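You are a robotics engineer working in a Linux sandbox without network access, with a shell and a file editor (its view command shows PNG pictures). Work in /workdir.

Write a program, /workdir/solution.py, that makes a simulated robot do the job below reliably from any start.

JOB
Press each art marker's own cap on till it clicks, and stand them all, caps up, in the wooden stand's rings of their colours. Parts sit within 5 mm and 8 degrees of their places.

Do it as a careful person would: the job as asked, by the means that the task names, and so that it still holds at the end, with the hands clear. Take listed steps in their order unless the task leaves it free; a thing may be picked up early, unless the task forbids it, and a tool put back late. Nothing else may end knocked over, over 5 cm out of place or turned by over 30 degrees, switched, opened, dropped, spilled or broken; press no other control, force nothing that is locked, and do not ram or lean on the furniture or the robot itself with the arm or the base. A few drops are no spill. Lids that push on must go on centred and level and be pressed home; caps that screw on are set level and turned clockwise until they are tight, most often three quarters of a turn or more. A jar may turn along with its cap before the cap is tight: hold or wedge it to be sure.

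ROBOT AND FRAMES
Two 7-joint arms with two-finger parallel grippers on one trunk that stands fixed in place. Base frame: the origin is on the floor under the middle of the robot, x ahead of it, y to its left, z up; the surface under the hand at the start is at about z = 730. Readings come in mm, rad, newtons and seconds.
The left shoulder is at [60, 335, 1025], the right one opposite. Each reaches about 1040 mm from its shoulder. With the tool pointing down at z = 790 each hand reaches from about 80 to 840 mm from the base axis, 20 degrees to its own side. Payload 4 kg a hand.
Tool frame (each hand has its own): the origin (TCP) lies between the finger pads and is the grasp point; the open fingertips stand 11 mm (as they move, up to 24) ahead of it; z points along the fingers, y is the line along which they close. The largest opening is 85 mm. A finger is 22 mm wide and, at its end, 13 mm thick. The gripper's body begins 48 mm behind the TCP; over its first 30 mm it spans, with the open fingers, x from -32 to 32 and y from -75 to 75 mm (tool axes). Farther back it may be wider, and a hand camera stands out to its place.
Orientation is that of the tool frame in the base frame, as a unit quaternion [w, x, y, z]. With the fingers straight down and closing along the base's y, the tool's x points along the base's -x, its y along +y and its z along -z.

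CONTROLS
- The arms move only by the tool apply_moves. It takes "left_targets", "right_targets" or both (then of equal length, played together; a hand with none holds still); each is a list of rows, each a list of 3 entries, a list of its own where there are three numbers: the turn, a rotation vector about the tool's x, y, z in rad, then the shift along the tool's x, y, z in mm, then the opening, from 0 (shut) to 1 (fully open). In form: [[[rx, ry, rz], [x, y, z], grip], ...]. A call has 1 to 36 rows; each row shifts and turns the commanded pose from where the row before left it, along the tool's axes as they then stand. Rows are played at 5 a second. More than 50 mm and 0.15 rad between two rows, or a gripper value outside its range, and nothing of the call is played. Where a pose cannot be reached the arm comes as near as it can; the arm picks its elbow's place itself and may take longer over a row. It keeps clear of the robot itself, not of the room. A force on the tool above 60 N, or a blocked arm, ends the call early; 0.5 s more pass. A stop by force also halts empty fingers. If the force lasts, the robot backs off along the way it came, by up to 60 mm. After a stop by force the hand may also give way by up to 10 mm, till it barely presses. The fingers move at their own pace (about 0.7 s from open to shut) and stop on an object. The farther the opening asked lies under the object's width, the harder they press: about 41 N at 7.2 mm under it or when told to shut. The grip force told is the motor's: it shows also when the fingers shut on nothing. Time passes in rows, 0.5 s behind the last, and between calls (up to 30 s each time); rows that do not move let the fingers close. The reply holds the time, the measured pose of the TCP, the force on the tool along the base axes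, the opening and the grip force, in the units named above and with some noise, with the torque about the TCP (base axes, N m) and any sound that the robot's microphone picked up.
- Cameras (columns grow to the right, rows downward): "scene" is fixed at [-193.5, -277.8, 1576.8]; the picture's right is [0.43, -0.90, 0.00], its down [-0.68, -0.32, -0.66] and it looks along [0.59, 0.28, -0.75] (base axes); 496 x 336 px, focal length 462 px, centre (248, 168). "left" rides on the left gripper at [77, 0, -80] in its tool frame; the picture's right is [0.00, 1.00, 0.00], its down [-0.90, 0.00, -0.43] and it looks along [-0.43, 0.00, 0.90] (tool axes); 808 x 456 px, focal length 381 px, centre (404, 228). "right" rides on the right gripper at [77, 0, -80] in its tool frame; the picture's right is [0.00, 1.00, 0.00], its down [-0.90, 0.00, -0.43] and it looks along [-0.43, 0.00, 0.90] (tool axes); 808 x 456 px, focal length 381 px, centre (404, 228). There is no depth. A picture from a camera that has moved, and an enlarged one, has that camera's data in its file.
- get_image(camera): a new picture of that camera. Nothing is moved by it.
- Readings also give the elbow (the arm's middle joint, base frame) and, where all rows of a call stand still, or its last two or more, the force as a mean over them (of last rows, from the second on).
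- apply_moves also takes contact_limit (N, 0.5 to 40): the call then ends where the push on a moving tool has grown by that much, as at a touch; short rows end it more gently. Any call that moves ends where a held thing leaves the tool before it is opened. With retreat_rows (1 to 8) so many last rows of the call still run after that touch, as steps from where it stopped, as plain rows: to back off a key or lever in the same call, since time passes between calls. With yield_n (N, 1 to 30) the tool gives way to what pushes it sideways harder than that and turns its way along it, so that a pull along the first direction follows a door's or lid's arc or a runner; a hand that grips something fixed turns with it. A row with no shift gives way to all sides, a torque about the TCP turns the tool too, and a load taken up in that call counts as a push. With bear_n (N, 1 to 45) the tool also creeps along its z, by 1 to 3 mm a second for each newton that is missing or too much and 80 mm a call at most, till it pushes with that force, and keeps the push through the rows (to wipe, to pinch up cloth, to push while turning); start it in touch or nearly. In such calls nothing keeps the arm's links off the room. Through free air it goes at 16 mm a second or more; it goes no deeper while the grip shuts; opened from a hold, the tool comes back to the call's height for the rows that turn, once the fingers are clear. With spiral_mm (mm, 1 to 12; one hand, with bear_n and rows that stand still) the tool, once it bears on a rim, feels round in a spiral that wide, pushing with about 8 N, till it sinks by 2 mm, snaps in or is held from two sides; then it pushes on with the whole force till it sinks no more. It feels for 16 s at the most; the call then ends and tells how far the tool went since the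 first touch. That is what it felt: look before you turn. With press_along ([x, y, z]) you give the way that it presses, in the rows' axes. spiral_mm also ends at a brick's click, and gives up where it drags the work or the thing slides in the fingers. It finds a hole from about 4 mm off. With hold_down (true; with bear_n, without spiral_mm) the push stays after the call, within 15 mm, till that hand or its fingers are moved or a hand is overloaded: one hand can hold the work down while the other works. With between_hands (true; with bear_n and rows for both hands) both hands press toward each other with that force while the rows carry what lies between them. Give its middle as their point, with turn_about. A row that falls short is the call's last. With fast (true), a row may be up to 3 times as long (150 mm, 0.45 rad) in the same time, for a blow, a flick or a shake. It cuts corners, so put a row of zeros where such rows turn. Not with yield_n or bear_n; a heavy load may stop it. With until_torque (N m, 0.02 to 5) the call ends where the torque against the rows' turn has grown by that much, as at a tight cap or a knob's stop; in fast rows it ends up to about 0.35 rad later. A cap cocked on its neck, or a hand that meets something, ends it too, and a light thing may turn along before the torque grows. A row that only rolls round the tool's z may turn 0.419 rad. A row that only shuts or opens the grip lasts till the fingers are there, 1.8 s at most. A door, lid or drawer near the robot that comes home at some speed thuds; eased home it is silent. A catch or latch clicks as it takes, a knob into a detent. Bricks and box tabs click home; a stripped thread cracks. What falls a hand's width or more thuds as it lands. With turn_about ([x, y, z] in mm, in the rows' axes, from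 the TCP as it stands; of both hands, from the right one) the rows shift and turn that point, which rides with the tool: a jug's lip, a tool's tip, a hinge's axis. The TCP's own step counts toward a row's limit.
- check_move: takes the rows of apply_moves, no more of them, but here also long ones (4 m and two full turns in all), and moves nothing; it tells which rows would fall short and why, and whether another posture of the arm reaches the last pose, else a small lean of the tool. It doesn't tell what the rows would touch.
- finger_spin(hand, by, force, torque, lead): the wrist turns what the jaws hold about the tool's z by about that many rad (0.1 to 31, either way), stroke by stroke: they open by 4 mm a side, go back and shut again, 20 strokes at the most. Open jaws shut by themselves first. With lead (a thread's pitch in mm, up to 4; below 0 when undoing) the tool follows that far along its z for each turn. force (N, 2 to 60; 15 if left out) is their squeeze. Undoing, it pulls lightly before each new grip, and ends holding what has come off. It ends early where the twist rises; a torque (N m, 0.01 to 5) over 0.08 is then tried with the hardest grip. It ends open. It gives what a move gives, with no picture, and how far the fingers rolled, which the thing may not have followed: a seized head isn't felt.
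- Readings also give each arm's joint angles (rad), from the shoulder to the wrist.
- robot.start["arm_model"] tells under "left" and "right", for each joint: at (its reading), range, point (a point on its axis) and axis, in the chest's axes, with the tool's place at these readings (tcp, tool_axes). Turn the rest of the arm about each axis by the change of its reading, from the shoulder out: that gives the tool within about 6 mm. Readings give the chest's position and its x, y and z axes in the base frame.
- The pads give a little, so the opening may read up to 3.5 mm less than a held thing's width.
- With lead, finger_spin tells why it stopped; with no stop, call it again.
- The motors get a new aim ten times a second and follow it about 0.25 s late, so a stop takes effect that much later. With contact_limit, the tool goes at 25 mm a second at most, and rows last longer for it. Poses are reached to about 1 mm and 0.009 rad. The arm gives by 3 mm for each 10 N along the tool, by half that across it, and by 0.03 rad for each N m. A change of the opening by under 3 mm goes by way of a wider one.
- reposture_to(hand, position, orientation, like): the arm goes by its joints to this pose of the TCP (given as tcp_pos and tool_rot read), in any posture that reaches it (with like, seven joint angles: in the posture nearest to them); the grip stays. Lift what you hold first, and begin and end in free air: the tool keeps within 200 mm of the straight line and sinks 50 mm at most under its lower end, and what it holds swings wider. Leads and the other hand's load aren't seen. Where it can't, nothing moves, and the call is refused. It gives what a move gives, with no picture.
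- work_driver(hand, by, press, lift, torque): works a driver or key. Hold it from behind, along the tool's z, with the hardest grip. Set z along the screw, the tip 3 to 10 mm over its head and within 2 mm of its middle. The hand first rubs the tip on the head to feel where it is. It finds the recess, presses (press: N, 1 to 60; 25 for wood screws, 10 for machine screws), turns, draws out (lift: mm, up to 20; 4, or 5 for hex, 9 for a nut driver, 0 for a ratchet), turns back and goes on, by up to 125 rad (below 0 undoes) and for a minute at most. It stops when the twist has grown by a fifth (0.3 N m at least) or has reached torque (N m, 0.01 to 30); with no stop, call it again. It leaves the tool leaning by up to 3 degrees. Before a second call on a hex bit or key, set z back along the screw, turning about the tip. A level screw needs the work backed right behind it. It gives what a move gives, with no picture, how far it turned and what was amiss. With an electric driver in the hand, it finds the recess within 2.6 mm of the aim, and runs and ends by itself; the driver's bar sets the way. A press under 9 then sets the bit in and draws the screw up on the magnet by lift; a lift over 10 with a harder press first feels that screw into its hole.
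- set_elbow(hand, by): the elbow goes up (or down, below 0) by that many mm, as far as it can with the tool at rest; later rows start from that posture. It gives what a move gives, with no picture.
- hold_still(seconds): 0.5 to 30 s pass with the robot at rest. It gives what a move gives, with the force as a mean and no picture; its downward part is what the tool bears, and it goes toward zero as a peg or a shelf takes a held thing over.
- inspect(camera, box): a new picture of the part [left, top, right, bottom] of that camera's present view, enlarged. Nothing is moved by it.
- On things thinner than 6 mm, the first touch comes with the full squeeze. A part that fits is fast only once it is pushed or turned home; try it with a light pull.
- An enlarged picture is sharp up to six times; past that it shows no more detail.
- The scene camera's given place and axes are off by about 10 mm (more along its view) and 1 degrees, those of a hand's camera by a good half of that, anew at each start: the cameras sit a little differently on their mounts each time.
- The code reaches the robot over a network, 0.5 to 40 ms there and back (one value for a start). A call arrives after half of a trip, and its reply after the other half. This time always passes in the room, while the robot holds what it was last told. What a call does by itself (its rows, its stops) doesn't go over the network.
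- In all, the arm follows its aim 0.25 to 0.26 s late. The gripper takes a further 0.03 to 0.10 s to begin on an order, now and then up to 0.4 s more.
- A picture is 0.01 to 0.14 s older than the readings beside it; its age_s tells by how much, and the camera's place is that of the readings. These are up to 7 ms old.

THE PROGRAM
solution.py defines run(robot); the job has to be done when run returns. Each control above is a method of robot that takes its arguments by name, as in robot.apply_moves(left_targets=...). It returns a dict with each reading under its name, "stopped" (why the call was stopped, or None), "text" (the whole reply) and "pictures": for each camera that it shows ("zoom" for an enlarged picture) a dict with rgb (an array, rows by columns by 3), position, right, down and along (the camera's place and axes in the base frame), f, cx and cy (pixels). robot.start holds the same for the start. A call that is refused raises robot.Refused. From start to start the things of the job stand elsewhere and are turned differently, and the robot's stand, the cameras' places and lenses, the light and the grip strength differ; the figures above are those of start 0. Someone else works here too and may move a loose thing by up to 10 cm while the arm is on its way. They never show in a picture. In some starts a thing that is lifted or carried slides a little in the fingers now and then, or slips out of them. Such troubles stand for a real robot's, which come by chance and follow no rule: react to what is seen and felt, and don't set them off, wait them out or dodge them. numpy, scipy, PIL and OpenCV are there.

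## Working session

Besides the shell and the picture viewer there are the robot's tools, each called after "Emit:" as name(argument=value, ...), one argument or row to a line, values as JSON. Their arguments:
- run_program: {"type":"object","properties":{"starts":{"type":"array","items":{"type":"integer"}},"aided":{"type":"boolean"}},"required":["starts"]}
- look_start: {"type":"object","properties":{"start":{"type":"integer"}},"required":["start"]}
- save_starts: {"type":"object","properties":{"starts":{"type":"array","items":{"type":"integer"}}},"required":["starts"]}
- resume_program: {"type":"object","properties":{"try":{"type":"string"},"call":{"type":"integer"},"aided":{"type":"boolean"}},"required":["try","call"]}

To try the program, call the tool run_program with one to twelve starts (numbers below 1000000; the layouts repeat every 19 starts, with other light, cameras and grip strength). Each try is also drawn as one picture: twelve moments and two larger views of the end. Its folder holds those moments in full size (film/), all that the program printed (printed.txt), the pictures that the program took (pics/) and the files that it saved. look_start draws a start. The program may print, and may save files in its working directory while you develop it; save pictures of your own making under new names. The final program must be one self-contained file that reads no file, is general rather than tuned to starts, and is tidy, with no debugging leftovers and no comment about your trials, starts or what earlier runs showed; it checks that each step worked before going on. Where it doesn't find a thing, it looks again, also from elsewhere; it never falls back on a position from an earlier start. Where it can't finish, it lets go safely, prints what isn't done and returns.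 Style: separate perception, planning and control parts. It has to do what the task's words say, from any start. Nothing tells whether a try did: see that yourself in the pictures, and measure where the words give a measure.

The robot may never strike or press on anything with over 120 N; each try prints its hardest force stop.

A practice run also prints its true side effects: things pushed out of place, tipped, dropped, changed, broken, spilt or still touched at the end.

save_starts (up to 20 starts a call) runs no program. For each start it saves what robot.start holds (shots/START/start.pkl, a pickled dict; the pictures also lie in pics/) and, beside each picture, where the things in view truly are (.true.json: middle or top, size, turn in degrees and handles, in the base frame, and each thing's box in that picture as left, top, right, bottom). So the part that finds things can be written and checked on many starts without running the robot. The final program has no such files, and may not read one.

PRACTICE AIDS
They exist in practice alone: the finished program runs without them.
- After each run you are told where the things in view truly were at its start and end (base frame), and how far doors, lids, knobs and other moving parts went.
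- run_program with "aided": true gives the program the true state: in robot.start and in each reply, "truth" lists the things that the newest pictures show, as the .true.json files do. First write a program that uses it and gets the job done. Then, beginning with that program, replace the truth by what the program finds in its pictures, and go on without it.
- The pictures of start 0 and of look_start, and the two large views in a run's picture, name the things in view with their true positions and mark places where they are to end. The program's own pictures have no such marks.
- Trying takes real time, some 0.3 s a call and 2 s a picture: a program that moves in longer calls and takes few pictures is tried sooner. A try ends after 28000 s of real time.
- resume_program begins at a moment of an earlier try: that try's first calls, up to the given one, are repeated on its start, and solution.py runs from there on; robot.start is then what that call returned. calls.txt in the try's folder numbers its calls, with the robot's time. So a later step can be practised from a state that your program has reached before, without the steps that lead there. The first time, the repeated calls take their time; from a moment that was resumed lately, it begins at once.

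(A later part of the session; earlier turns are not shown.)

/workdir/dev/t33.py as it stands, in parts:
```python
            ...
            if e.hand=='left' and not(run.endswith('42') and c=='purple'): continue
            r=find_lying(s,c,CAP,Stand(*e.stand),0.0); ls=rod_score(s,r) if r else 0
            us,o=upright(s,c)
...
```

```bash
cd /workdir/dev; sed -i 's/Stand(\*e.stand),0.0)/Stand(*e.stand),0.01)/' t33.py; (python t33.py 014_start42 > o1 2>&1 & python t33.py 014_start35 014_start36 014_start41 014_start44 014_start40 014_start39 > o2 2>&1; wait); awk '$7>0.3 || $9>0.3|| $6>0.3' o1 | cut -c12- | head -90; cut -c5- o2
```

```text
 30 view purple    lying 0.28 upright 0.91 angle 24 [270.9 268.3]
 110 approach blue    lying 1.00 upright 1.00 angle 43 [ 346.7 -231.9]
 163 view purple    lying 0.25 upright 0.81 angle 25 [270.7 269.3]
 249 approach pink    lying 0.72 upright 1.00 angle 28 [ 346.5 -129.9]
 440 approach pink    lying 0.65 upright 0.68 angle 27 [ 346.1 -131.1]
 464 view purple UP lying 0.68 upright 1.00 angle 29 [ 250.4 -292.4]
 467 approach purple UP lying 0.91 upright 1.00 angle 41 [ 250.2 -293.4]
 470 view purple UP lying 0.37 upright 0.59 angle 11 [381.7 208.9]
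 473 view purple UP lying 0.39 upright 0.69 angle 11 [382.9 367.5]
 484 approach purple UP lying 0.23 upright 0.91 angle 17 [ 253.3 -291.4]
 490 view purple UP lying 0.26 upright 0.81 angle 17 [ 250.8 -291.4]
 495 view purple UP lying 0.72 upright 1.00 angle 30 [ 250.6 -292.9]
 498 view purple UP lying 0.21 upright 0.17 angle 47 [337.7  20.3]
 504 view purple UP lying 1.00 upright 1.00 angle 46 [ 251.3 -295.6]
 508 approach purple UP lying 0.91 upright 1.00 angle 43 [ 251.8 -294.6]
 516 approach purple UP lying 0.04 upright 0.08 angle 23 [329.  262.3]
 528 approach purple UP lying 0.95 upright 1.00 angle 43 [ 251.9 -294.9]
 536 approach purple UP lying 0.87 upright 1.00 angle 43 [ 251.9 -294.7]
 543 approach purple UP lying 0.87 upright 1.00 angle 45 [ 251.5 -294.6]
 550 approach purple UP lying 0.87 upright 1.00 angle 44 [ 251.8 -294.6]
 561 view pink    lying 0.36 upright 0.65 angle 28 [ 346.4 -130.5]
 572 view purple UP lying 0.39 upright 0.65 angle 9 [395. 209.]
 575 view purple UP lying 0.39 upright 0.73 angle 9 [392.3 368.2]
 583 approach purple UP lying 0.20 upright 0.09 angle 53 [290.3 271.2]
 596 approach purple UP lying 0.43 upright 0.79 angle 23 [ 422.8 -173. ]
 668 approach purple UP lying 0.19 upright 0.15 angle 24 [327.7 262.3]
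 680 approach purple UP lying 0.31 upright 0.79 angle 14 [ 419.6 -169.2]
 683 view purple UP lying 0.36 upright 0.81 angle 18 [ 419.7 -166.4]
 687 view purple UP lying 0.17 upright 0.79 angle 8 [ 421.4 -164.8]
 690 view purple UP lying 0.81 upright 0.91 angle 31 [ 420.4 -165.8]
 694 approach purple UP lying 0.18 upright 0.40 angle 5 [ 428.6 -170.9]
 698 view purple UP lying 0.49 upright 0.81 angle 18 [ 419.5 -166.5]
 702 view purple UP lying 0.31 upright 0.79 angle 8 [ 421.3 -165. ]
 705 view purple UP lying 0.70 upright 1.00 angle 32 [ 419.2 -167.1]
 709 approach purple UP lying 0.24 upright 0.53 angle 3 [ 422.8 -166.2]
 713 view purple UP lying 0.34 upright 0.72 angle 18 [ 417.8 -166.6]
 717 view purple UP lying 0.17 upright 0.72 angle 8 [ 421.1 -164.9]
 720 view purple UP lying 0.82 upright 0.91 angle 32 [ 418.8 -166.6]
 724 approach purple UP lying 0.31 upright 0.81 angle 3 [ 422.7 -166.4]
 728 view purple UP lying 0.34 upright 0.81 angle 18 [ 419.9 -166.6]
 732 view purple UP lying 0.17 upright 0.72 angle 8 [ 421.1 -164.7]
 735 view purple UP lying 0.59 upright 0.91 angle 32 [ 418.8 -165.5]
 740 view purple UP lying 0.34 upright 0.74 angle 29 [ 422.  -168.3]
 743 view purple UP lying 0.81 upright 0.91 angle 39 [ 419.9 -168.4]
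 746 approach purple UP lying 0.34 upright 0.79 angle 19 [ 420.5 -170.9]
 749 view purple UP lying 0.34 upright 0.72 angle 18 [ 418.1 -166. ]
 752 view purple UP lying 0.30 upright 0.79 angle 8 [ 421.2 -164.7]
 755 view purple UP lying 0.53 upright 0.81 angle 32 [ 420.5 -166.5]
 758 view purple UP lying 0.65 upright 0.81 angle 28 [ 421.3 -169.8]
 761 view purple UP lying 0.81 upright 1.00 angle 39 [ 419.7 -169.4]
 764 approach purple UP lying 0.49 upright 0.79 angle 20 [ 420.1 -171.7]
 767 view purple UP lying 0.35 upright 0.73 angle 18 [ 419.7 -166. ]
 770 view purple UP lying 0.22 upright 0.72 angle 8 [ 421.7 -164.9]
 773 view purple UP lying 0.77 upright 0.86 angle 32 [ 419.  -167.5]
 776 view purple UP lying 0.43 upright 0.72 angle 29 [ 421.3 -169. ]
 779 view purple UP lying 1.00 upright 0.91 angle 39 [ 419.8 -169.6]
 782 approach purple UP lying 0.49 upright 0.79 angle 21 [ 420.3 -171. ]
 785 view purple UP lying 0.43 upright 0.73 angle 18 [ 419.5 -166.1]
 788 view purple UP lying 0.26 upright 0.72 angle 8 [ 421.3 -164.9]
 791 view purple UP lying 0.65 upright 0.91 angle 32 [ 419.4 -166. ]
 794 view purple UP lying 0.43 upright 0.91 angle 29 [ 421.3 -169.6]
 797 view purple UP lying 1.00 upright 1.00 angle 39 [ 419.9 -169.4]
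 800 approach purple UP lying 0.49 upright 0.79 angle 20 [ 418.8 -172.2]
 822 approach purple UP lying 0.30 upright 0.65 angle 14 [ 430.8 -173.1]
 825 view purple UP lying 0.34 upright 0.72 angle 17 [ 429.7 -172.3]
 828 view purple UP lying 0.31 upright 0.79 angle 7 [ 432.7 -170.4]
 831 view purple UP lying 0.81 upright 0.82 angle 30 [ 430.  -172.5]
 834 view purple UP lying 0.62 upright 0.91 angle 29 [ 433.3 -174. ]
 837 view purple UP lying 1.00 upright 0.91 angle 39 [ 429.7 -174.5]
 840 approach purple UP lying 0.51 upright 0.81 angle 19 [ 431.  -174.2]
 861 approach purple UP lying 0.41 upright 0.81 angle 18 [ 395.  -167.6]
 864 view purple UP lying 0.50 upright 0.73 angle 21 [ 394.7 -167.1]
 868 view purple UP lying 0.26 upright 0.72 angle 10 [ 395.3 -165.5]
 871 view purple UP lying 0.15 upright 0.38 angle 33 [ 403.2 -169.1]
 874 view purple UP lying 0.39 upright 0.81 angle 29 [ 397.4 -169.8]
 877 view purple UP lying 1.00 upright 0.91 angle 41 [ 394.6 -169. ]
 880 approach purple UP lying 0.51 upright 0.79 angle 21 [ 396.2 -172.8]
 884 approach purple UP lying 0.55 upright 0.79 angle 26 [ 397.1 -173.6]
 906 approach purple UP lying 0.41 upright 0.81 angle 17 [ 432.9 -168.9]
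 909 view purple UP lying 0.38 upright 0.81 angle 17 [ 432.4 -169.1]
 913 view purple UP lying 0.31 upright 0.79 angle 8 [ 435.9 -167.2]
 916 view purple UP lying 0.81 upright 0.91 angle 30 [ 431.6 -168.8]
 919 approach purple UP lying 0.43 upright 0.81 angle 19 [ 432.8 -169.6]
 929 approach purple UP lying 0.58 upright 0.79 angle 22 [ 430.9 -170. ]
 951 approach purple UP lying 0.58 upright 0.81 angle 19 [ 395.5 -169. ]
 954 approach purple UP lying 0.49 upright 0.81 angle 20 [ 394.8 -170.4]
 961 approach purple UP lying 0.49 upright 0.72 angle 22 [ 392.3 -171.3]
 964 approach purple UP lying 0.55 upright 0.75 angle 25 [ 393.6 -172.1]
 988 view purple UP lying 0.39 upright 0.63 angle 9 [395.7 208.9]
 991 view purple UP lying 0.37 upright 0.64 angle 8 [397.1 367.9]
start35 109 approach blue    lying 0.81 upright 1.00 angle 33 [ 280.1 -266.6]
start35 176 approach yellow    lying 1.00 upright 1.00 angle 43 [ 254.6 -315.9]
start35 365 approach blue    lying 1.00 upright 1.00 angle 33 [ 278.9 -266.8]
start35 33
start36 103 approach blue    lying 1.00 upright 1.00 angle 42 [ 292.7 -248.7]
start36 166 approach yellow    lying 1.00 upright 1.00 angle 34 [ 285.4 -338.5]
start36 229 approach pink    lying 1.00 upright 1.00 angle 45 [ 238.1 -144.7]
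start36 293 approach blue    lying 0.72 upright 0.62 angle 35 [ 293.1 -250.2]
start36 417 approach pink    lying 0.65 upright 0.65 angle 46 [ 246.  -144.1]
start36 697 approach blue    lying 1.00 upright 1.00 angle 33 [ 292.2 -249.1]
start36 762 approach pink    lying 1.00 upright 1.00 angle 33 [ 235.7 -144.5]
start36 33
start41 101 approach blue    lying 1.00 upright 1.00 angle 35 [ 293.6 -273.2]
start41 164 approach yellow    lying 1.00 upright 1.00 angle 34 [ 295.9 -324.9]
start41 231 approach pink    lying 1.00 upright 0.75 angle 37 [ 249.  -144.1]
start41 290 approach blue    lying 0.81 upright 0.64 angle 36 [ 295.1 -274.4]
start41 346 approach blue    lying 1.00 upright 1.00 angle 35 [ 294.  -273.4]
start41 414 approach pink    lying 0.81 upright 0.68 angle 37 [ 246.7 -144.3]
start41 36
start44 42 approach blue    lying 0.35 upright 0.81 angle 31 [ 533.4 -256.1]
start44 112 approach yellow    lying 1.00 upright 1.00 angle 41 [ 536.2 -344. ]
start44 248 approach blue    lying 1.00 upright 0.82 angle 52 [ 532.6 -254.9]
start44 32
start40 104 approach pink    lying 0.81 upright 1.00 angle 32 [ 294.3 -149.9]
start40 301 approach orange    lying 0.91 upright 0.70 angle 20 [ 459.2 -247.4]
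start40 366 approach blue    lying 1.00 upright 1.00 angle 37 [ 264.1 -265.1]
start40 433 approach pink    lying 0.38 upright 0.65 angle 35 [ 299.6 -146.8]
start40 34
start39 127 approach blue    lying 1.00 upright 0.78 angle 44 [ 467.4 -268.5]
start39 253 approach purple    lying 0.81 upright 0.91 angle 30 [ 552.4 -207.9]
start39 35
```

```bash
cd /workdir/dev; grep -l "slipped out" ../runs/0{09,1[0-9]}_*/printed.txt | while read f; do d=$(dirname $f); echo "== $d: $(grep 'slipped out' $f | tr '\n' ' ')"; grep -B4 -m1 "left the tool\|thud\|has left" $d/trace.txt | grep -v "force on the tool changed" | cut -c1-150; done; grep -c "no longer in its place" ../runs/01[2-9]_*/printed.txt | awk -F: '{n++; if($2>0) k++} END{print k" of "n" with a moved thing"}'
```

```text
== ../runs/010_start16: purple: the marker slipped out of the left hand 
[416]    feel left True went 23.8 of 27.0 z 756.3 F [ 0.3 -0.2  0.1] tip None
[419]    held marker mid [ 0.9 -0.  17.7] d [-0.  -0.7 -1. ] daxis [-0. -2.  0.] score 0.62
[419] > fetch purple cap t=742 sw 31 28
[420]    !! apply_moves ['heard: thud', 'stopped in row 5 (left hand): the held thing left the tool; the commanded pose is now the measured one']
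== ../runs/011_start12: pink: the marker slipped out of the left hand 
[639]    feel right True went 23.5 of 27.0 z 757.6 F [0.7 0.1 0.7] tip None
[642]    held cap mid [-0.3  0.  20.4] d [ 0.4 -1.   1.1] daxis [-0.1  0.5  0.3] score 0.96
[642] > press_cap t=1083 sw 33 29
[645]    !! apply_moves ['heard: thud', 'stopped in row 13 (left hand): the held thing left the tool; the commanded pose is now the measured one']
== ../runs/011_start9: red: the marker slipped out of the left hand orange: the capped marker slipped out of the left hand teal: the marker slipped out of the left hand 
[22] > finish red t=43 sw 22 14
[22] > fetch red marker t=43 sw 22 14
[30]    feel left True went 23.7 of 27.0 z 755.4 F [-0.3  0.   1.5] tip None
[32]    !! apply_moves ['stopped in row 6 (left hand): the held thing left the tool; the commanded pose is now the measured one']
== ../runs/012_start7: The purple marker slipped out of the left hand. 
[351] > lay_down left t=607 sw 42 29
[360]    feel left True went 49.0 of 70.0 z 755.3 F [-0.2 -0.2  0.3] tip [423.4 176.8 739.2]
[367] > search blue cap t=632 sw 39 29
[368]    !! apply_moves ['stopped in row 3 (left hand): the held thing left the tool; the commanded pose is now the measured one']
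== ../runs/014_start42: The purple cap slipped out of the right hand. 
[448] > press_cap t=732 sw 30 23
[454]    held marker mid [ 2.3 -0.1 17.3] d [ 0.3 -0.1 -0.3] daxis [0.1 0.3 0.3] score 0.59
[455]    held cap mid [-0.8 -0.1 17.6] d [ 0.1 -0.2 -0.2] daxis [-0.   0.2  0.3] score 0.96
[455]    offered dnib [-2.  -0.4 -0.4] score 0.47
[456]    !! apply_moves ['heard: thud']
9 of 30 with a moved thing
```

```bash
cd /workdir/dev; wc -l src/*.py; cat src/a_head.py; cat src/b_see.py
```

```text
  188 src/a_head.py
  607 src/b_see.py
  331 src/c_plan.py
  124 src/d_control.py
  470 src/e_task.py
 1720 total
"""Cap eight art markers and stand them in the rings of their colours.

For each colour the left hand takes the marker and the right hand its cap. The cap is pressed on
in the air till it clicks, the right hand takes the marker over by the end of its cap, and lowers
it into its ring. Lengths are in mm and angles in rad, in the base frame unless said otherwise.
"""
from dataclasses import dataclass
from functools import cached_property

import cv2
import numpy as np
from scipy.optimize import least_squares
from scipy.spatial import KDTree
from scipy.spatial.transform import Rotation

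# ======================================================================================
# The things and the robot
# ======================================================================================

COLOURS = ("red", "orange", "yellow", "green", "teal", "blue", "purple", "pink")
MARKER, CAP, CAPPED = "marker", "cap", "capped marker"
LENGTH = {MARKER: 134.0, CAP: 42.0, CAPPED: 142.0}
BARREL_LENGTH, BARREL_RADIUS, CAP_RADIUS = 100.0, 7.6, 8.9
RADIUS = {MARKER: BARREL_RADIUS, CAP: CAP_RADIUS, CAPPED: CAP_RADIUS}

TABLE = 730.0
LYING_HEIGHT = {MARKER: TABLE + BARREL_RADIUS, CAP: TABLE + CAP_RADIUS, CAPPED: TABLE + 8.3}
STAND_HALF = (92.0, 48.0)
TIER_HEIGHTS = (44.0, 62.0)
RING_PITCH, RING_RADIUS, RING_INNER = 44.0, 15.9, 10.3
HOLE_DEPTH = 36.0

HANDS = ("left", "right")
SIDE = {"left": 1.0, "right": -1.0}
OTHER = {"left": "right", "right": "left"}
FULL_OPENING = 85.0
CAMERA_PLACE = np.array([77.0, 0.0, -80.0])
CAMERA_AXES = np.array([[0.0, -0.9026, -0.4305], [1.0, 0.0, 0.0], [0.0, -0.4305, 0.9026]])

# ======================================================================================
# Geometry
# ======================================================================================

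EX, EY, EZ = np.eye(3)
DOWN = np.diag([-1.0, 1.0, -1.0])
rad = np.radians


def turn(vector):
    return Rotation.from_rotvec(vector).as_matrix()


def turn_vector(matrix):
    return Rotation.from_matrix(matrix).as_rotvec()


def unit(vector):
    vector = np.asarray(vector, float)
    return vector / np.maximum(np.linalg.norm(vector, axis=-1, keepdims=True), 1e-12)


def level(heading):
    """The horizontal unit vector, or vectors, of a heading."""
    return np.stack([np.cos(heading), np.sin(heading), np.zeros_like(heading)], axis=-1)


def heading_of(vector):
    return float(np.arctan2(vector[1], vector[0]))


def wrap(angle):
    return (angle + np.pi) % (2 * np.pi) - np.pi


def axes_from(x, z):
    """The axes whose x is given and whose z lies nearest to the given one."""
    x = unit(x)
    y = unit(np.cross(z, x))
    return np.stack(np.broadcast_arrays(x, y, np.cross(x, y)), axis=-1)


def combinations(*choices):
    """Every combination of the choices, as one array for each."""
    return [values.ravel() for values in np.meshgrid(*choices, indexing="ij")]


def turns(axis, angles):
    return turn(np.multiply.outer(angles, axis))


@dataclass
class Pose:
    """A position and axes, or arrays of them from which one is to be chosen."""
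    p: np.ndarray
    R: np.ndarray

    def __getitem__(self, index):
        return Pose(self.p[index], self.R[index])

    def apply(self, points):
        return points @ self.R.T + self.p

    def inverse(self):
        return Pose(-self.R.T @ self.p, self.R.T)

    def shifted(self, shift):
        return Pose(self.p + shift, self.R)

    def backed(self, distance):
        return self.shifted(-distance * self.R[..., 2])

    def raised_to(self, height):
        return self.shifted(max(height - self.p[2], 0.0) * EZ)

    def backed_to(self, height):
        return self.backed(max(height - self.p[2], 0.0) / max(-self.R[2, 2], 0.5))


@dataclass
class Rod:
    """A marker from its tail toward its nib, or a cap from its closed end toward its mouth."""
    colour: str
    kind: str
    origin: np.ndarray
    axis: np.ndarray

    def at(self, distance):
        return self.origin + np.multiply.outer(distance, self.axis)

    @property
    def end(self):
        return self.at(LENGTH[self.kind])

    @property
    def middle(self):
        return self.at(LENGTH[self.kind] / 2)

    @property
    def hangs(self):
        """Of a rod in a tool's frame: whether it points away along the fingers."""
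        return self.axis[2] < -0.7

    def placed(self, origin, axis):
        return Rod(self.colour, self.kind, origin, unit(axis))

    def carried(self, pose):
        return self.placed(pose.apply(self.origin), pose.R @ self.axis)

    def shifted(self, shift):
        return self.placed(self.origin + shift, self.axis)

    def reversed(self):
        return self.placed(self.end, -self.axis)

    def laid(self):
        """The rod as it comes to lie on the table below."""
        axis = level(heading_of(self.axis))
        middle = np.append(self.middle[:2], LYING_HEIGHT[self.kind])
        return self.placed(middle - LENGTH[self.kind] / 2 * axis, axis)

    def distance_to(self, points):
        stations = np.clip((points - self.origin) @ self.axis, 0.0, LENGTH[self.kind])
        return np.linalg.norm(points - self.at(stations), axis=-1)


@dataclass
class Stand:
    """The stand's middle on the table and its heading. The first four colours are the low tier."""
    x: float
    y: float
    heading: float

    @property
    def pose(self):
        return Pose(np.array([self.x, self.y, TABLE]), turn(self.heading * EZ))

    def ring(self, colour):
        return self.pose.apply(RING_PLACES[COLOURS.index(colour)])

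    def seat(self, colour):
        """The capped marker as it is to stand in the end."""
        return Rod(colour, CAPPED, self.ring(colour) - HOLE_DEPTH * EZ, EZ)


RING_PLACES = np.array([[(k - 1.5) * RING_PITCH, (tier - 0.5) * STAND_HALF[1], TIER_HEIGHTS[tier]]
                        for tier in (0, 1) for k in range(4)])


# ======================================================================================
# Perception
# ======================================================================================

WOOD, GREY, DARK, UNSEEN = range(len(COLOURS), len(COLOURS) + 4)
# How an edge shows: its class ends there, or gloss may hide that class, or it is darker inside.
PLAIN, GLOSSY, HOLLOW = range(3)
# Log ratios of red and blue to green, less those of the table: the colours, wood, grey, and the
# colours again as they show on the paler rings and on upright markers, which mirror the table.
CHROMAS = np.array([[0.88, 0.18], [0.40, -0.66], [-0.12, -0.95], [-0.80, -0.40], [-1.10, 0.28],
                    [-0.48, 0.98], [0.20, 0.98], [0.22, 0.45], [0.02, -0.02], [-0.25, 0.28],
                    [0.66, 0.15], [0.37, -0.37], [-0.12, -0.73], [-0.55, -0.38], [-0.75, 0.21],
                    [-0.14, 0.68], [0.17, 0.74], [0.30, 0.50]], np.float32)


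def chroma(rgb):
    logs = np.log(rgb + 8.0)
    return logs[..., [0, 2]] - logs[..., [1]]


def table_chroma(rgb):
    """The table's colour in a picture that shows wood and grey things: the camera's colour cast."""
    samples = chroma(cv2.blur(rgb, (5, 5))[::4, ::4].astype(np.float32)).reshape(-1, 2)

    def near(centre, radius):
        return samples[np.linalg.norm(samples - centre, axis=1) < radius]

    def support(centre):
        return len(near(centre, 0.08)) * len(near(centre + CHROMAS[GREY], 0.1)) ** 0.5

    centres = np.column_stack(combinations(np.arange(-0.1, 0.7, 0.04), np.arange(-0.7, 0.1, 0.04)))
    centre = max(centres, key=support)
    for radius in (0.12, 0.08):
        centre = np.median(near(centre, radius), axis=0)
    return centre


def sample(image, pixels):
    pixels = pixels.astype(np.float32)
    return cv2.remap(image, pixels[..., 0], pixels[..., 1], cv2.INTER_LINEAR,
                     borderMode=cv2.BORDER_REPLICATE)


class Camera:
    """What has been learnt of a hand's camera: its colour cast and how it is off on its mount."""

    def __init__(self, picture):
        self.cast = table_chroma(picture["rgb"])
        self.turn, self.shift = np.eye(3), np.zeros(3)

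    def set_mount(self, errors):
        self.turn, self.shift = turn(errors[:3]), errors[3:]


class Shot:
    """A picture of a hand's camera, with each pixel sorted into a colour class."""

    def __init__(self, picture, camera, tcp):
        self.camera = camera
        self.focal = picture["f"]
        self.centre = np.array([picture["cx"], picture["cy"]]) - 0.5
        self.axes = axes_from(picture["right"], picture["along"])
        tool_axes = axes_from(self.axes @ CAMERA_AXES[0], self.axes @ CAMERA_AXES[2])
        self.tool = Pose(np.asarray(tcp, float), tool_axes)
        self.rgb = picture["rgb"].astype(np.float32)
        self.size = np.array(self.rgb.shape[1::-1])
        smooth = cv2.GaussianBlur(self.rgb, (0, 0), 0.8)
        self.value = smooth.max(axis=2)
        tint = chroma(smooth) - camera.cast
        self.classes = (tint @ CHROMAS.T - (CHROMAS ** 2).sum(axis=1) / 2).argmax(axis=2) % DARK
        wood = self.value[self.classes == WOOD]
        daylight = np.median(wood) if wood.size > 5000 else np.median(self.value)
        self.classes[(self.classes >= WOOD) & (self.value < 0.35 * daylight)] = DARK
        self.classes[(self.classes == GREY) & (self.value < 0.62 * daylight)] = DARK
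        slope = np.linalg.norm(np.concatenate(np.gradient(smooth, axis=(0, 1)), axis=2), axis=2)
        self.sharpness = cv2.dilate((slope / (0.08 * daylight)).clip(0, 1) ** 2, np.ones((7, 7)))

    @property
    def eye(self):
        return self.tool.apply(CAMERA_PLACE) + self.axes @ self.camera.shift

    def project(self, points):
        seen = (points - self.eye) @ (self.axes @ self.camera.turn)
        return self.centre + self.focal * seen[..., :2] / np.maximum(seen[..., 2:], 1.0)

    def on_plane(self, pixel, height):
        ray = self.axes @ self.camera.turn @ np.append((pixel - self.centre) / self.focal, 1.0)
        return self.eye + ray * (height - self.eye[2]) / min(ray[2], -0.1)

    def _look_up(self, image, points, outside):
        pixels = np.rint(self.project(points)).astype(int)
        inside = ((pixels >= 0) & (pixels < self.size)).all(axis=-1)
        pixels = np.clip(pixels, 0, self.size - 1)
        return np.where(inside, image[pixels[..., 1], pixels[..., 0]], outside)

    def classes_at(self, points):
        return self._look_up(self.classes, points, UNSEEN)

    def sharpness_at(self, points):
        return self._look_up(self.sharpness, points, 0.8)

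    @cached_property
    def on_table(self):
        """Which pixels show the table or what is on it, unlike drawings on a white card."""
        plain = cv2.morphologyEx((self.classes > WOOD).astype(np.uint8), cv2.MORPH_OPEN,
                                 np.ones((3, 3), np.uint8))
        _, regions, stats, _ = cv2.connectedComponentsWithStats(1 - plain, connectivity=4)
        return (plain == 0) & (stats[regions, cv2.CC_STAT_AREA] > 0.08 * plain.size)

    def patches(self, colour, height, least_area, most_area):
        """The middles of the patches of a colour on the table, on the plane of the given height."""
        mask = ((self.classes == COLOURS.index(colour)) & self.on_table).astype(np.uint8)
        mask = cv2.morphologyEx(mask, cv2.MORPH_OPEN, np.ones((2, 2), np.uint8))
        _, _, stats, middles = cv2.connectedComponentsWithStats(mask)
        found = []
        for pixels, middle in zip(stats[1:, cv2.CC_STAT_AREA], middles[1:]):
            point = self.on_plane(middle, height)
            area = pixels * (np.linalg.norm(point - self.eye) / self.focal) ** 2
            if pixels >= 12 and least_area < area < most_area:
                found.append((area, point))
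        return [point for _, point in sorted(found, key=lambda entry: -entry[0])]

    def edges(self, outline, reach):
        """Where the picture shows an outline: edge pixels, their normals, and which are valid."""
        pixels = self.project(outline.points)
        along = self.project(outline.points + 0.1 * outline.tangents) - pixels
        normals = unit(along[:, ::-1] * [1, -1])
        outward = self.project(outline.points + 0.1 * outline.outwards) - pixels
        normals *= np.where((normals * outward).sum(axis=1) < 0, -1, 1)[:, None]
        steps = np.arange(-np.ceil(reach) - 3, np.ceil(reach) + 3.1, 0.5)
        lines = pixels[:, None] + steps[None, :, None] * normals[:, None]
        spots = np.clip(np.rint(lines).astype(int), 0, self.size - 1)
        classes = self.classes[spots[..., 1], spots[..., 0]]
        colours = sample(self.rgb, lines)
        slope = np.linalg.norm(colours[:, 2:] - colours[:, :-2], axis=2)

        def flanks(values):
            """The means of some values just inside and just outside each step."""
            return (np.mean([np.roll(values, way * k, axis=1)[:, 6:-6] for k in range(2, 6)], 0)
                    for way in (1, -1))

        within, beyond = flanks(classes == outline.fills)
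        shade, light = flanks(colours.max(axis=2))
        contrast = np.select([outline.cues == GLOSSY, outline.cues == HOLLOW],
                             [(0.8 + 0.2 * within - beyond) * (slope[:, 5:-5] > 6),
                              light > 1.15 * shade + 2], within - beyond)
        nearness = 1 - 0.3 * np.abs(steps[6:-6]) / reach
        best = (contrast.clip(0) ** 2 * np.sqrt(slope[:, 5:-5]) * nearness).argmax(axis=1)
        rows, window = np.arange(len(pixels)), np.arange(-3, 4)
        peak = slope[rows[:, None], best[:, None] + 5 + window]
        peak = (peak - 0.5 * peak.max(axis=1, keepdims=True)).clip(0)
        offsets = steps[best + 6] + 0.5 * (peak @ window) / (peak.sum(axis=1) + 1e-6)
        found = pixels + offsets[:, None] * normals
        valid = (contrast[rows, best] > 0.6) & ((found > 4) & (found < self.size - 5)).all(axis=1)
        return found, normals, valid


@dataclass
class Outline:
    """Points on a thing's rim as a camera sees it, each with the class inside it and its cue."""
    points: np.ndarray
    tangents: np.ndarray
    outwards: np.ndarray
    fills: np.ndarray
    cues: np.ndarray

    @staticmethod
    def join(pieces):
        return Outline(*(np.concatenate([np.broadcast_to(piece[k], (len(piece[0]), width))
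                                         for piece in pieces])
                         for k, width in enumerate((3, 3, 3, 1, 1))))


def fit_outlines(model, spreads, reaches, start=0.0):
    """Finds the deviations, of the given spreads, that lay model(deviations) onto the edges seen.

    The model gives pairs of a shot and an outline. Blur may shift all edges a little outward.
    """
    spreads = np.append(spreads, 0.5)
    scaled = np.append(start / spreads[:-1], 0.0)
    for reach in reaches:
        seen = [shot.edges(outline, reach) for shot, outline in model((scaled * spreads)[:-1])]

        def residuals(values):
            *change, blur = values * spreads
< truncated lines 381-499 >
...d_outline(shot.tool)
        found, _, valid = shot.edges(rims, 3)
        near = np.linalg.norm(found - shot.project(rims.points), axis=1) < 1.2
        agreements.append(np.mean(valid & near))
    return max(agreements) > 0.65


# ---- Markers and caps ----

OWN = -1
CLEAR, FAIR, FAINT = 0.8, 0.65, 0.5
CLIP_STATION = 115
BARREL = (-9, 88)
# Stretches that a rod shows whichever way its label is turned: from, to, radius and class.
STRETCHES = {
    MARKER: [(2, 20, BARREL_RADIUS, OWN), (89.5, 98.5, BARREL_RADIUS, OWN), (102, 112, 6.4, GREY),
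             (118, 124, 4.1, GREY)],
    CAP: [(2, 20, CAP_RADIUS, OWN), (23, 40, CAP_RADIUS, OWN)],
    CAPPED: [(2, 20, BARREL_RADIUS, OWN), (102, 113, CAP_RADIUS, OWN),
             (CLIP_STATION, 138, CAP_RADIUS, OWN)]}
# Where its own colour ends: station, direction, radius, the radius of what comes next, and cue.
RIMS = {MARKER: [(0, -1, 7.0, 0, PLAIN), (BARREL_LENGTH, 1, 7.3, 6.4, PLAIN),
                 (126, -1, 2.2, 3.8, PLAIN)],
        CAP: [(0, -1, 8.5, 0, GLOSSY), (LENGTH[CAP], 1, 8.9, 0, PLAIN)],
        CAPPED: [(0, -1, 7.0, 0, PLAIN), (LENGTH[CAPPED], 1, 8.5, 0, GLOSSY)]}
MOUTH_RADIUS = 6.9


def facing_frame(origins, axes, eye):
    """For rods: the directions across them toward the eye and sideways, and the eye's distance."""
    toward = eye - origins
    toward = toward - (toward * axes).sum(axis=-1, keepdims=True) * axes
    return unit(toward), np.cross(axes, unit(toward)), np.linalg.norm(toward, axis=-1)


def rod_outline(rod, eye, swell=0.0):
    """A rod's sides and rims as seen from the eye. Its sides may seem wider by the swell."""
    own = COLOURS.index(rod.colour)
    near, aside, distance = facing_frame(rod.origin, rod.axis, eye)
    pieces = []
    for first, last, radius, fill in STRETCHES[rod.kind]:
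        if (rod.kind, first) == (CAPPED, CLIP_STATION):
            continue
        limb = np.arccos(min(radius / distance, 1.0))
        for side in (-1, 1):
            outward = np.cos(limb) * near + side * np.sin(limb) * aside
            points = rod.at(np.linspace(first, last, 5)) + (radius + swell) * outward
            pieces.append((points, rod.axis, outward, own if fill == OWN else fill, PLAIN))
    angles = np.linspace(-0.8, 0.8, 7)[:, None]
    spokes = np.cos(angles) * near + np.sin(angles) * aside
    tangents = np.cross(rod.axis, spokes)
    for station, direction, radius, next_radius, cue in RIMS[rod.kind]:
        centre = rod.at(station)
        if direction * (eye - centre) @ rod.axis > 0:
            radius = next_radius or -radius
        pieces.append((centre + radius * spokes, tangents, direction * rod.axis, own, cue))
    if rod.kind == CAP:
        shows = distance < 150 and unit(eye - rod.end) @ rod.axis > 0.15
        pieces.append((rod.end + MOUTH_RADIUS * spokes, tangents, spokes, UNSEEN,
                       HOLLOW if shows else PLAIN))
    return Outline.join(pieces)


def hidden_stretch(held):
    """The stretch (from, to) of a held rod that its hand's camera may not see."""
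    return (-9, 22) if held.kind == CAP else (112, 141) if held.hangs else BARREL


def rod_scores(shot, colour, kind, origins, axes, hidden=None):
    """How well rods with these origins and axes match the picture; 1 is a full match.

    A rod with a hidden stretch is in the air, and need not show there, nor be wholly in the
    picture. Any other lies on the table, with little but the table round it.
    """
    near, aside, _ = facing_frame(origins, axes, shot.eye)
    own, grey, dark = np.eye(UNSEEN + 1)[[COLOURS.index(colour), GREY, DARK]]
    grey += 0.85 * dark if hidden else 0.0
    around = (1 - own) * np.where(np.arange(UNSEEN + 1) < WOOD, 1.0 if hidden else 0.65, 1.0)

    def share(worths, stations, sideways, toward):
        """The mean worth of the classes at some probes, laid out in each rod's frame."""
        stations, sideways = combinations(stations, sideways)
        points = ((origins + np.reshape(toward, (-1, 1)) * near)[:, None]
                  + stations[:, None] * axes[:, None] + sideways[:, None] * aside[:, None])
        worths = np.append(worths[:UNSEEN], 0.8 if hidden else 0.0)
        excused = 0.6 * ((hidden[0] < stations) & (stations < hidden[1])) if hidden else 0.0
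        return np.maximum(worths[shot.classes_at(points)], excused).mean(axis=1)

    def backdrop(stations, sideways):
        """How far something of its own colour is behind a rod in the air, which is no fault."""
        return 0.8 * share(own, stations, sideways, 0.0) if hidden else 0.0

    score = np.ones(len(origins))
    for first, last, girth, fill in STRETCHES[kind]:
        stations = np.linspace(first + 1, last - 1, 3)
        inside = share(own if fill == OWN else grey, stations, np.array([-0.7, 0, 0.7]) * girth,
                       0.7 * girth)
        score *= 0.15 + 0.85 * inside
        if fill == OWN:
            for side in (-1, 1):
                score *= 0.6 + 0.4 * np.maximum(share(around, stations, [side * (girth + 2.5)], 0),
                                                backdrop(stations, [side * (girth + 8)]))
    for station, direction, girth, next_radius, _ in RIMS[kind]:
        if next_radius:
            continue
        centres = origins + station * axes
        faces = direction * ((shot.eye - centres) * axes).sum(axis=1) > 0
        beyond = [station + 3 * direction]
        masked = backdrop(beyond, (-girth - 6, girth + 6))
        score *= 0.4 + 0.6 * np.maximum(
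            share(around, beyond, (-2, 2), np.where(faces, -girth - 1, girth + 1)), masked)
        if hidden and not hidden[0] < station < hidden[1]:
            circles = centres[:, None] + girth * (CIRCLE[:, :1] * near[:, None]
                                                  + CIRCLE[:, 1:2] * aside[:, None])
            sharpness = np.maximum(shot.sharpness_at(circles), 0.8 * masked[:, None])
            near_arc, far_arc = (sharpness[:, np.arange(-3, 4) + k].mean(axis=1) for k in (0, 10))
            score *= np.where(faces, (0.6 + 0.4 * near_arc) * (0.2 + 0.8 * far_arc ** 2),
                              0.2 + 0.8 * near_arc ** 2)
    if kind == MARKER:
        score *= 0.6 + 0.4 * share(own, (128, 130), (0,), 1.0)
        score *= 0.3 + 0.7 * share(around, (123, 130), (-6, 6), 0.0)
    if kind != CAP:
        score *= 0.4 + 0.6 * share(own + grey, np.arange(26, 87, 12), (-2.5, 2.5), BARREL_RADIUS)
    return score


def rod_score(shot, rod, hidden=None):
    return rod_scores(shot, rod.colour, rod.kind, rod.origin[None], rod.axis[None], hidden)[0]


def match_rod(shot, guess, hidden, pivot, shifts, tilts, trust=0.12, possible=None):
    """A partly hidden rod near a guess, and how well it matches.

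    Shifts (three) and tilts (two, about the pivot) are vectors as long as their likely errors.
    A test of origins and axes may tell which poses are possible at all.
    """
    shifts, tilts = np.array(shifts), np.array(tilts)

    def moved(changes):
        R = turn(changes[..., 3:] @ tilts)
        return pivot + R @ (guess.origin - pivot) + changes[..., :3] @ shifts, R @ guess.axis

    def model(change):
        return [(shot, rod_outline(guess.placed(*moved(change[:5])), shot.eye, change[5]))]

    scatter, best = np.random.default_rng(0), np.zeros((1, 5))
    for spread in (1.3, 0.4, 0.15):
        tried = scatter.choice(best, 4000) + scatter.normal(0, spread, (4000, 5))
        tried = np.concatenate([best, tried])
        scores = rod_scores(shot, guess.colour, guess.kind, *moved(tried), hidden)
        scores *= possible(*moved(tried)) if possible else 1.0
        best = tried[np.argsort(-scores * np.exp(-trust * (tried ** 2).sum(axis=1)))[:40]]
    scale = shot.focal / guess.distance_to(shot.eye)
    change = fit_outlines(model, [1] * 5 + [0.5], (max(2 * scale, 4), max(scale, 3), 3),
                          np.append(best[0], 0))
    rod = guess.placed(*moved(change[:5]))
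    return rod, rod_score(shot, rod, hidden)


def refine_lying(shot, rod):
    def moved(change):
        axis = level(heading_of(rod.axis) + change[2])
        middle = rod.middle + np.append(change[:2], 0.0)
        return rod.placed(middle - LENGTH[rod.kind] / 2 * axis, axis)

    scale = shot.focal / np.linalg.norm(rod.middle - shot.eye)
    change = fit_outlines(lambda change: [(shot, rod_outline(moved(change), shot.eye))],
                          (4, 4, 0.15), (max(3, 4 * scale), 3))
    return moved(change)


def find_lying(shot, colour, kind, stand, least_score):
    """The marker, cap or capped marker of a colour that lies on the table, or None.

    A cap's two ends are not told apart.
    """
    length = LENGTH[kind]
    if kind == CAP:
        sectors, sweep = [0], combinations(rad(np.arange(0, 180, 10)), (-4, 0, 4), (-3, 0, 3))
    else:
        sectors = rad([0, 90, 180, 270])
        sweep = combinations(rad(np.arange(0, 90, 5)), np.arange(-60, 61, 6), (-1.5, 1.5))
    nudges = combinations(rad(np.arange(-5, 5.1, 1.25)), (-4, -2, 0, 2, 4), np.arange(-3, 4))

    def best_of(middle, heading, changes):
        axes = level(heading + changes[0])
        middles = middle + changes[1][:, None] * axes + changes[2][:, None] * np.cross(EZ, axes)
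        scores = rod_scores(shot, colour, kind, middles - length / 2 * axes, axes)
        k = scores.argmax()
        return scores[k], middles[k], heading + changes[0][k]

    ring = shot.on_plane(shot.project(stand.ring(colour)), LYING_HEIGHT[kind])
    matches = [best_of(*best_of(point, sector, sweep)[1:], nudges)
               for point in shot.patches(colour, LYING_HEIGHT[kind], 150, 3500)[:7]
               if np.linalg.norm(point - ring) > RING_RADIUS + 3 for sector in sectors]
    score, middle, heading = max(matches, key=lambda match: match[0], default=(0, None, None))
    if score < least_score:
        return None
    axis = level(heading)
    return refine_lying(shot, Rod(colour, kind, middle - length / 2 * axis, axis))


def find_held(shot, guess):
    """A rod in the fingers of the hand that took the picture, in that tool's frame, or None.

    Where it doesn't show clearly at about its place, it may have slid or swung far.
    """
    axis = unit(guess.axis * [1, 0, 1])
    guess = guess.placed(guess.middle * [1, 0, 1] - LENGTH[guess.kind] / 2 * axis, axis)
    forward, closing, outward = shot.tool.R.T
    pads = 14 * EZ
    station = (pads - guess.origin) @ guess.axis

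    def possible(origins, axes):
        """A rod does not slide deeper into the hand, and none is told from its end alone."""
        shifts = origins + station * axes - shot.tool.apply(guess.at(station))
        return (shifts @ outward > -4) & ~(guess.hangs & (axes @ forward > 0.42))

    def match(rod, slide=6, sink=1.5, swing=0.09, skew=0.008, trust=0.12):
        across = np.cross(rod.axis, closing)
        return match_rod(shot, rod, hidden_stretch(guess), shot.tool.apply(pads),
                         (slide * rod.axis, sink * across, 0.6 * closing),
                         (swing * closing, skew * across), trust, possible)

    seen, score = match(guess.carried(shot.tool))
    spreads = (10, 4, 0.18, 0.06) if guess.hangs else (16, 6, 0.22, 0.008)
    far, far_score = match(guess.carried(shot.tool), *spreads, 0.03)
    if far_score > score:
        far, far_score = max((far, far_score), match(far), key=lambda found: found[1])
    if far_score > 1.3 * score:
        seen, score = far, far_score
    return seen.carried(shot.tool.inverse()) if score > 0.12 else None


def shows_shifted(shot, held):
    """Whether a rod in the fingers is plainly no longer where it was measured to be."""
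    if rod_score(shot, held.carried(shot.tool), hidden_stretch(held)) > 0.2:
        return False
    return np.linalg.norm((find_held(shot, held) or held).origin - held.origin) > 10


def find_offered(shot, guess, closing):
    """A rod that the other hand holds out, its fingers closing this way, or None."""
    across = np.cross(guess.axis, closing)
    seen, score = match_rod(shot, guess, BARREL, guess.at(BARREL_LENGTH),
                            (3 * guess.axis, 4 * across, 1.9 * closing),
                            (0.06 * closing, 0.009 * across))
    return seen if score > 0.12 else None


def shows_lying(shot, rod):
    """Whether a picture from just above a rod shows it in its place."""
    along, aside = combinations((-2, 0, 2), (-1.5, 0, 1.5))
    origins = rod.at(along) + np.outer(aside, np.cross(EZ, rod.axis))
    return rod_scores(shot, rod.colour, rod.kind, origins, np.tile(rod.axis, (len(origins), 1)),
                      None if rod.kind == CAP else BARREL).max() > 0.42


def shows_standing(shot, seat):
    """Whether a picture shows the top and the side of the cap of a marker that is in its seat."""
    near, aside, _ = facing_frame(seat.origin, seat.axis, shot.eye)
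    spokes = CIRCLE[:, :1] * near + CIRCLE[:, 1:2] * aside
    top = seat.end + 0.6 * CAP_RADIUS * spokes[::2]
    side = seat.at(np.arange(104.0, 140.0, 7.0))[:, None] + CAP_RADIUS * spokes[[-2, 0, 2]]
    behind = seat.end + (CAP_RADIUS + 3.5) * spokes[5:16]
    leans = np.column_stack(combinations(np.arange(-5, 6), np.arange(-5, 6), [0]))[:, None]
    top, side, behind = ((shot.classes_at(probes.reshape(-1, 3) + leans)
                          == COLOURS.index(seat.colour)).mean(axis=1)
                         for probes in (top, side, behind))
    return (top * (0.3 + 0.7 * side) * (1 - behind)).max() > 0.6


def shows_mouth(shot, cap):
    """Whether the end of a cap that faces the camera is hollow."""
    end, outward = (cap.end, cap.axis) if (shot.eye - cap.middle) @ cap.axis > 0 else (
        cap.origin, -cap.axis)
    spokes = CIRCLE @ np.roll(axes_from(outward, shot.eye - end), -1, axis=1).T
    middle, rim = (sample(shot.value, shot.project(end + radius * spokes)[None])
                   for radius in (3.5, CAP_RADIUS - 1.0))
    return np.median(middle) < 0.7 * np.median(rim)


def level_grid(middle, half, step):
    steps = np.arange(-half, half + 0.1, step)
    return middle + np.stack(np.meshgrid(steps, steps, [0.0]), axis=-1)[:, :, 0]


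def find_clutter(shot, rod):
    """Points of the other things that lie on the table round a rod."""
    grid = level_grid(rod.middle, 110.0, 2.0)
    classes = shot.classes_at(grid)
    grey = (classes == GREY).astype(np.uint8)
    floor = cv2.dilate(cv2.erode(grey, np.ones((12, 12))), np.ones((22, 22)))
    filled = (classes < WOOD) | (grey > floor)
    filled &= rod.distance_to(grid) > RADIUS[rod.kind] + 5
    filled = cv2.morphologyEx(filled.astype(np.uint8), cv2.MORPH_OPEN, np.ones((3, 3)))
    return grid[filled > cv2.erode(filled, np.ones((3, 3)))]


def find_taken(shots, middle):
    """Points round a place at which none of the pictures shows the bare table."""
    grid = level_grid(middle, 280.0, 4.0)
    taken = np.all([shot.classes_at(grid) != WOOD for shot in shots], axis=0)
    return grid[cv2.morphologyEx(taken.astype(np.uint8), cv2.MORPH_OPEN, np.ones((2, 2))) > 0]
```

```bash
cd /workdir/dev; sed -n 190,315p src/b_see.py
```

```text
        scaled = least_squares(residuals, scaled, max_nfev=12, ftol=1e-3).x
    return (scaled * spreads)[:-1]


# ---- The stand ----

CIRCLE = level(np.arange(20) * np.pi / 10)


def stand_outline(stand):
    return Outline.join([(ring + RING_RADIUS * CIRCLE, np.cross(EZ, CIRCLE), CIRCLE, k, PLAIN)
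                         for k, ring in enumerate(stand.pose.apply(RING_PLACES))])


def ring_shares(shot, rings):
    """For sets of eight ring centres: how much of each ring shows its colour, and only there."""
    own = np.arange(len(COLOURS))[:, None]
    on_ring = shot.classes_at(rings[..., None, :] + (RING_RADIUS + RING_INNER) / 2 * CIRCLE[::2])
    around = shot.classes_at(rings[..., None, :] + (RING_RADIUS + 5) * CIRCLE[::2])
    within = shot.classes_at(rings[..., None, :] + 3 * CIRCLE[::5])
    return ((on_ring == own).mean(axis=-1) - (around == own).mean(axis=-1)
            - (within == own).mean(axis=-1)).clip(0)


def refine_stand(shot, stand):
    def moved(change):
        return Stand(stand.x + change[0], stand.y + change[1], stand.heading + change[2])

    change = fit_outlines(lambda change: [(shot, stand_outline(moved(change)))],
                          (5, 5, 0.1), (7, 3))
    return moved(change)


def find_stand(shot):
    """The stand, by laying the pattern of its rings over patches of their colours, or None."""
    headings = rad(np.arange(0, 360, 2.0))
    patterns = np.einsum("hij,kj->hki", turns(EZ, headings), RING_PLACES)
    best_score, best = 0.0, None
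    for k, colour in enumerate(COLOURS):
        for point in shot.patches(colour, TABLE + RING_PLACES[k, 2], 150, 1200)[:6]:
            middles = point - patterns[:, k]
            scores = ring_shares(shot, middles[:, None] + patterns).sum(axis=1)
            h = scores.argmax()
            if scores[h] > best_score:
                best_score, best = scores[h], Stand(*middles[h, :2], headings[h])
    if best is None:
        return None
    stand = refine_stand(shot, best)
    shares = ring_shares(shot, stand.pose.apply(RING_PLACES))
    return stand if shares.sum() > 3.0 and np.sum(shares > 0.35) >= 4 else None


# ---- The cameras' mounts ----

def pad_outline(tool):
    """The rims of the two pads of the fully open fingers."""
    tip, inner, outer, half = 10.8, 42.4, 50.7, 9.7
    rims = (([half, inner + 1.5, tip], [half, outer - 1.5, tip], EZ),
            ([half - 2, inner, tip], [2 - half, inner, tip], EZ - EY),
            ([-half, inner, tip - 3], [-half, inner, tip - 25], -EX - EY),
            ([half, outer, tip - 1.5], [half, outer, tip - 7], EY))
    pieces = []
    for mirror in ([1, 1, 1], [1, -1, 1]):
        for first, last, outward in rims:
            points = tool.apply(np.linspace(first, last, 6) * mirror)
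            pieces.append((points, unit(points[-1] - points[0]), tool.R @ (outward * mirror), DARK,
                           PLAIN))
    return Outline.join(pieces)


def rough_mount(shots):
    """The shift of a camera that best lays the pads' rims onto the fingers in its pictures."""
    steps = np.arange(-21.0, 21.1, 1.5)
    shifts = np.column_stack(combinations(steps, steps, steps))
    scores = np.zeros(len(shifts))
    for shot in shots:
        rims = pad_outline(shot.tool)
        points = rims.points[::2] - (shifts @ shot.axes.T)[:, None]
        margin = 1.3 * unit(rims.outwards[::2])
        scores += ((shot.classes_at(points - margin) == DARK)
                   & (shot.classes_at(points + margin) < DARK)).sum(axis=1)
    return shifts[scores.argmax()]


def calibrate(camera, shots):
    """Sets a camera's mount from its view of its own fingers and of the stand's rings.

    Returns whether the pictures confirm the result.
    """
    camera.set_mount(np.zeros(6))
    start = np.append(np.zeros(3), rough_mount(shots))
    camera.set_mount(start)
    sights = [(shot, find_stand(shot)) for shot in shots]
    sights = [(shot, stand) for shot, stand in sights if stand]
    first = sights[0][1] if sights else None
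    sights = [shot for shot, stand in sights
              if np.hypot(stand.x - first.x, stand.y - first.y) < 14
              and abs(wrap(stand.heading - first.heading)) < rad(4)]

    def model(change):
        camera.set_mount(start + change[:6])
        pairs = [(shot, pad_outline(shot.tool)) for shot in shots]
        if sights:
            rings = stand_outline(Stand(first.x + change[6], first.y + change[7],
                                        first.heading + change[8]))
            rings.points = rings.points + change[9] * EZ
            pairs += [(shot, rings) for shot in sights]
        return pairs

    change = fit_outlines(model, [0.007] * 3 + [3] * 3 + [10, 10, 0.1, 3], (10, 6, 3, 3))
    camera.set_mount(start + change[:6])
    agreements = []
    for shot in shots:
        rims = pad_outline(shot.tool)
        found, _, valid = shot.edges(rims, 3)
        near = np.linalg.norm(found - shot.project(rims.points), axis=1) < 1.2
        agreements.append(np.mean(valid & near))
    return max(agreements) > 0.65


# ---- Markers and caps ----

OWN = -1
CLEAR, FAIR, FAINT = 0.8, 0.65, 0.5
CLIP_STATION = 115
```

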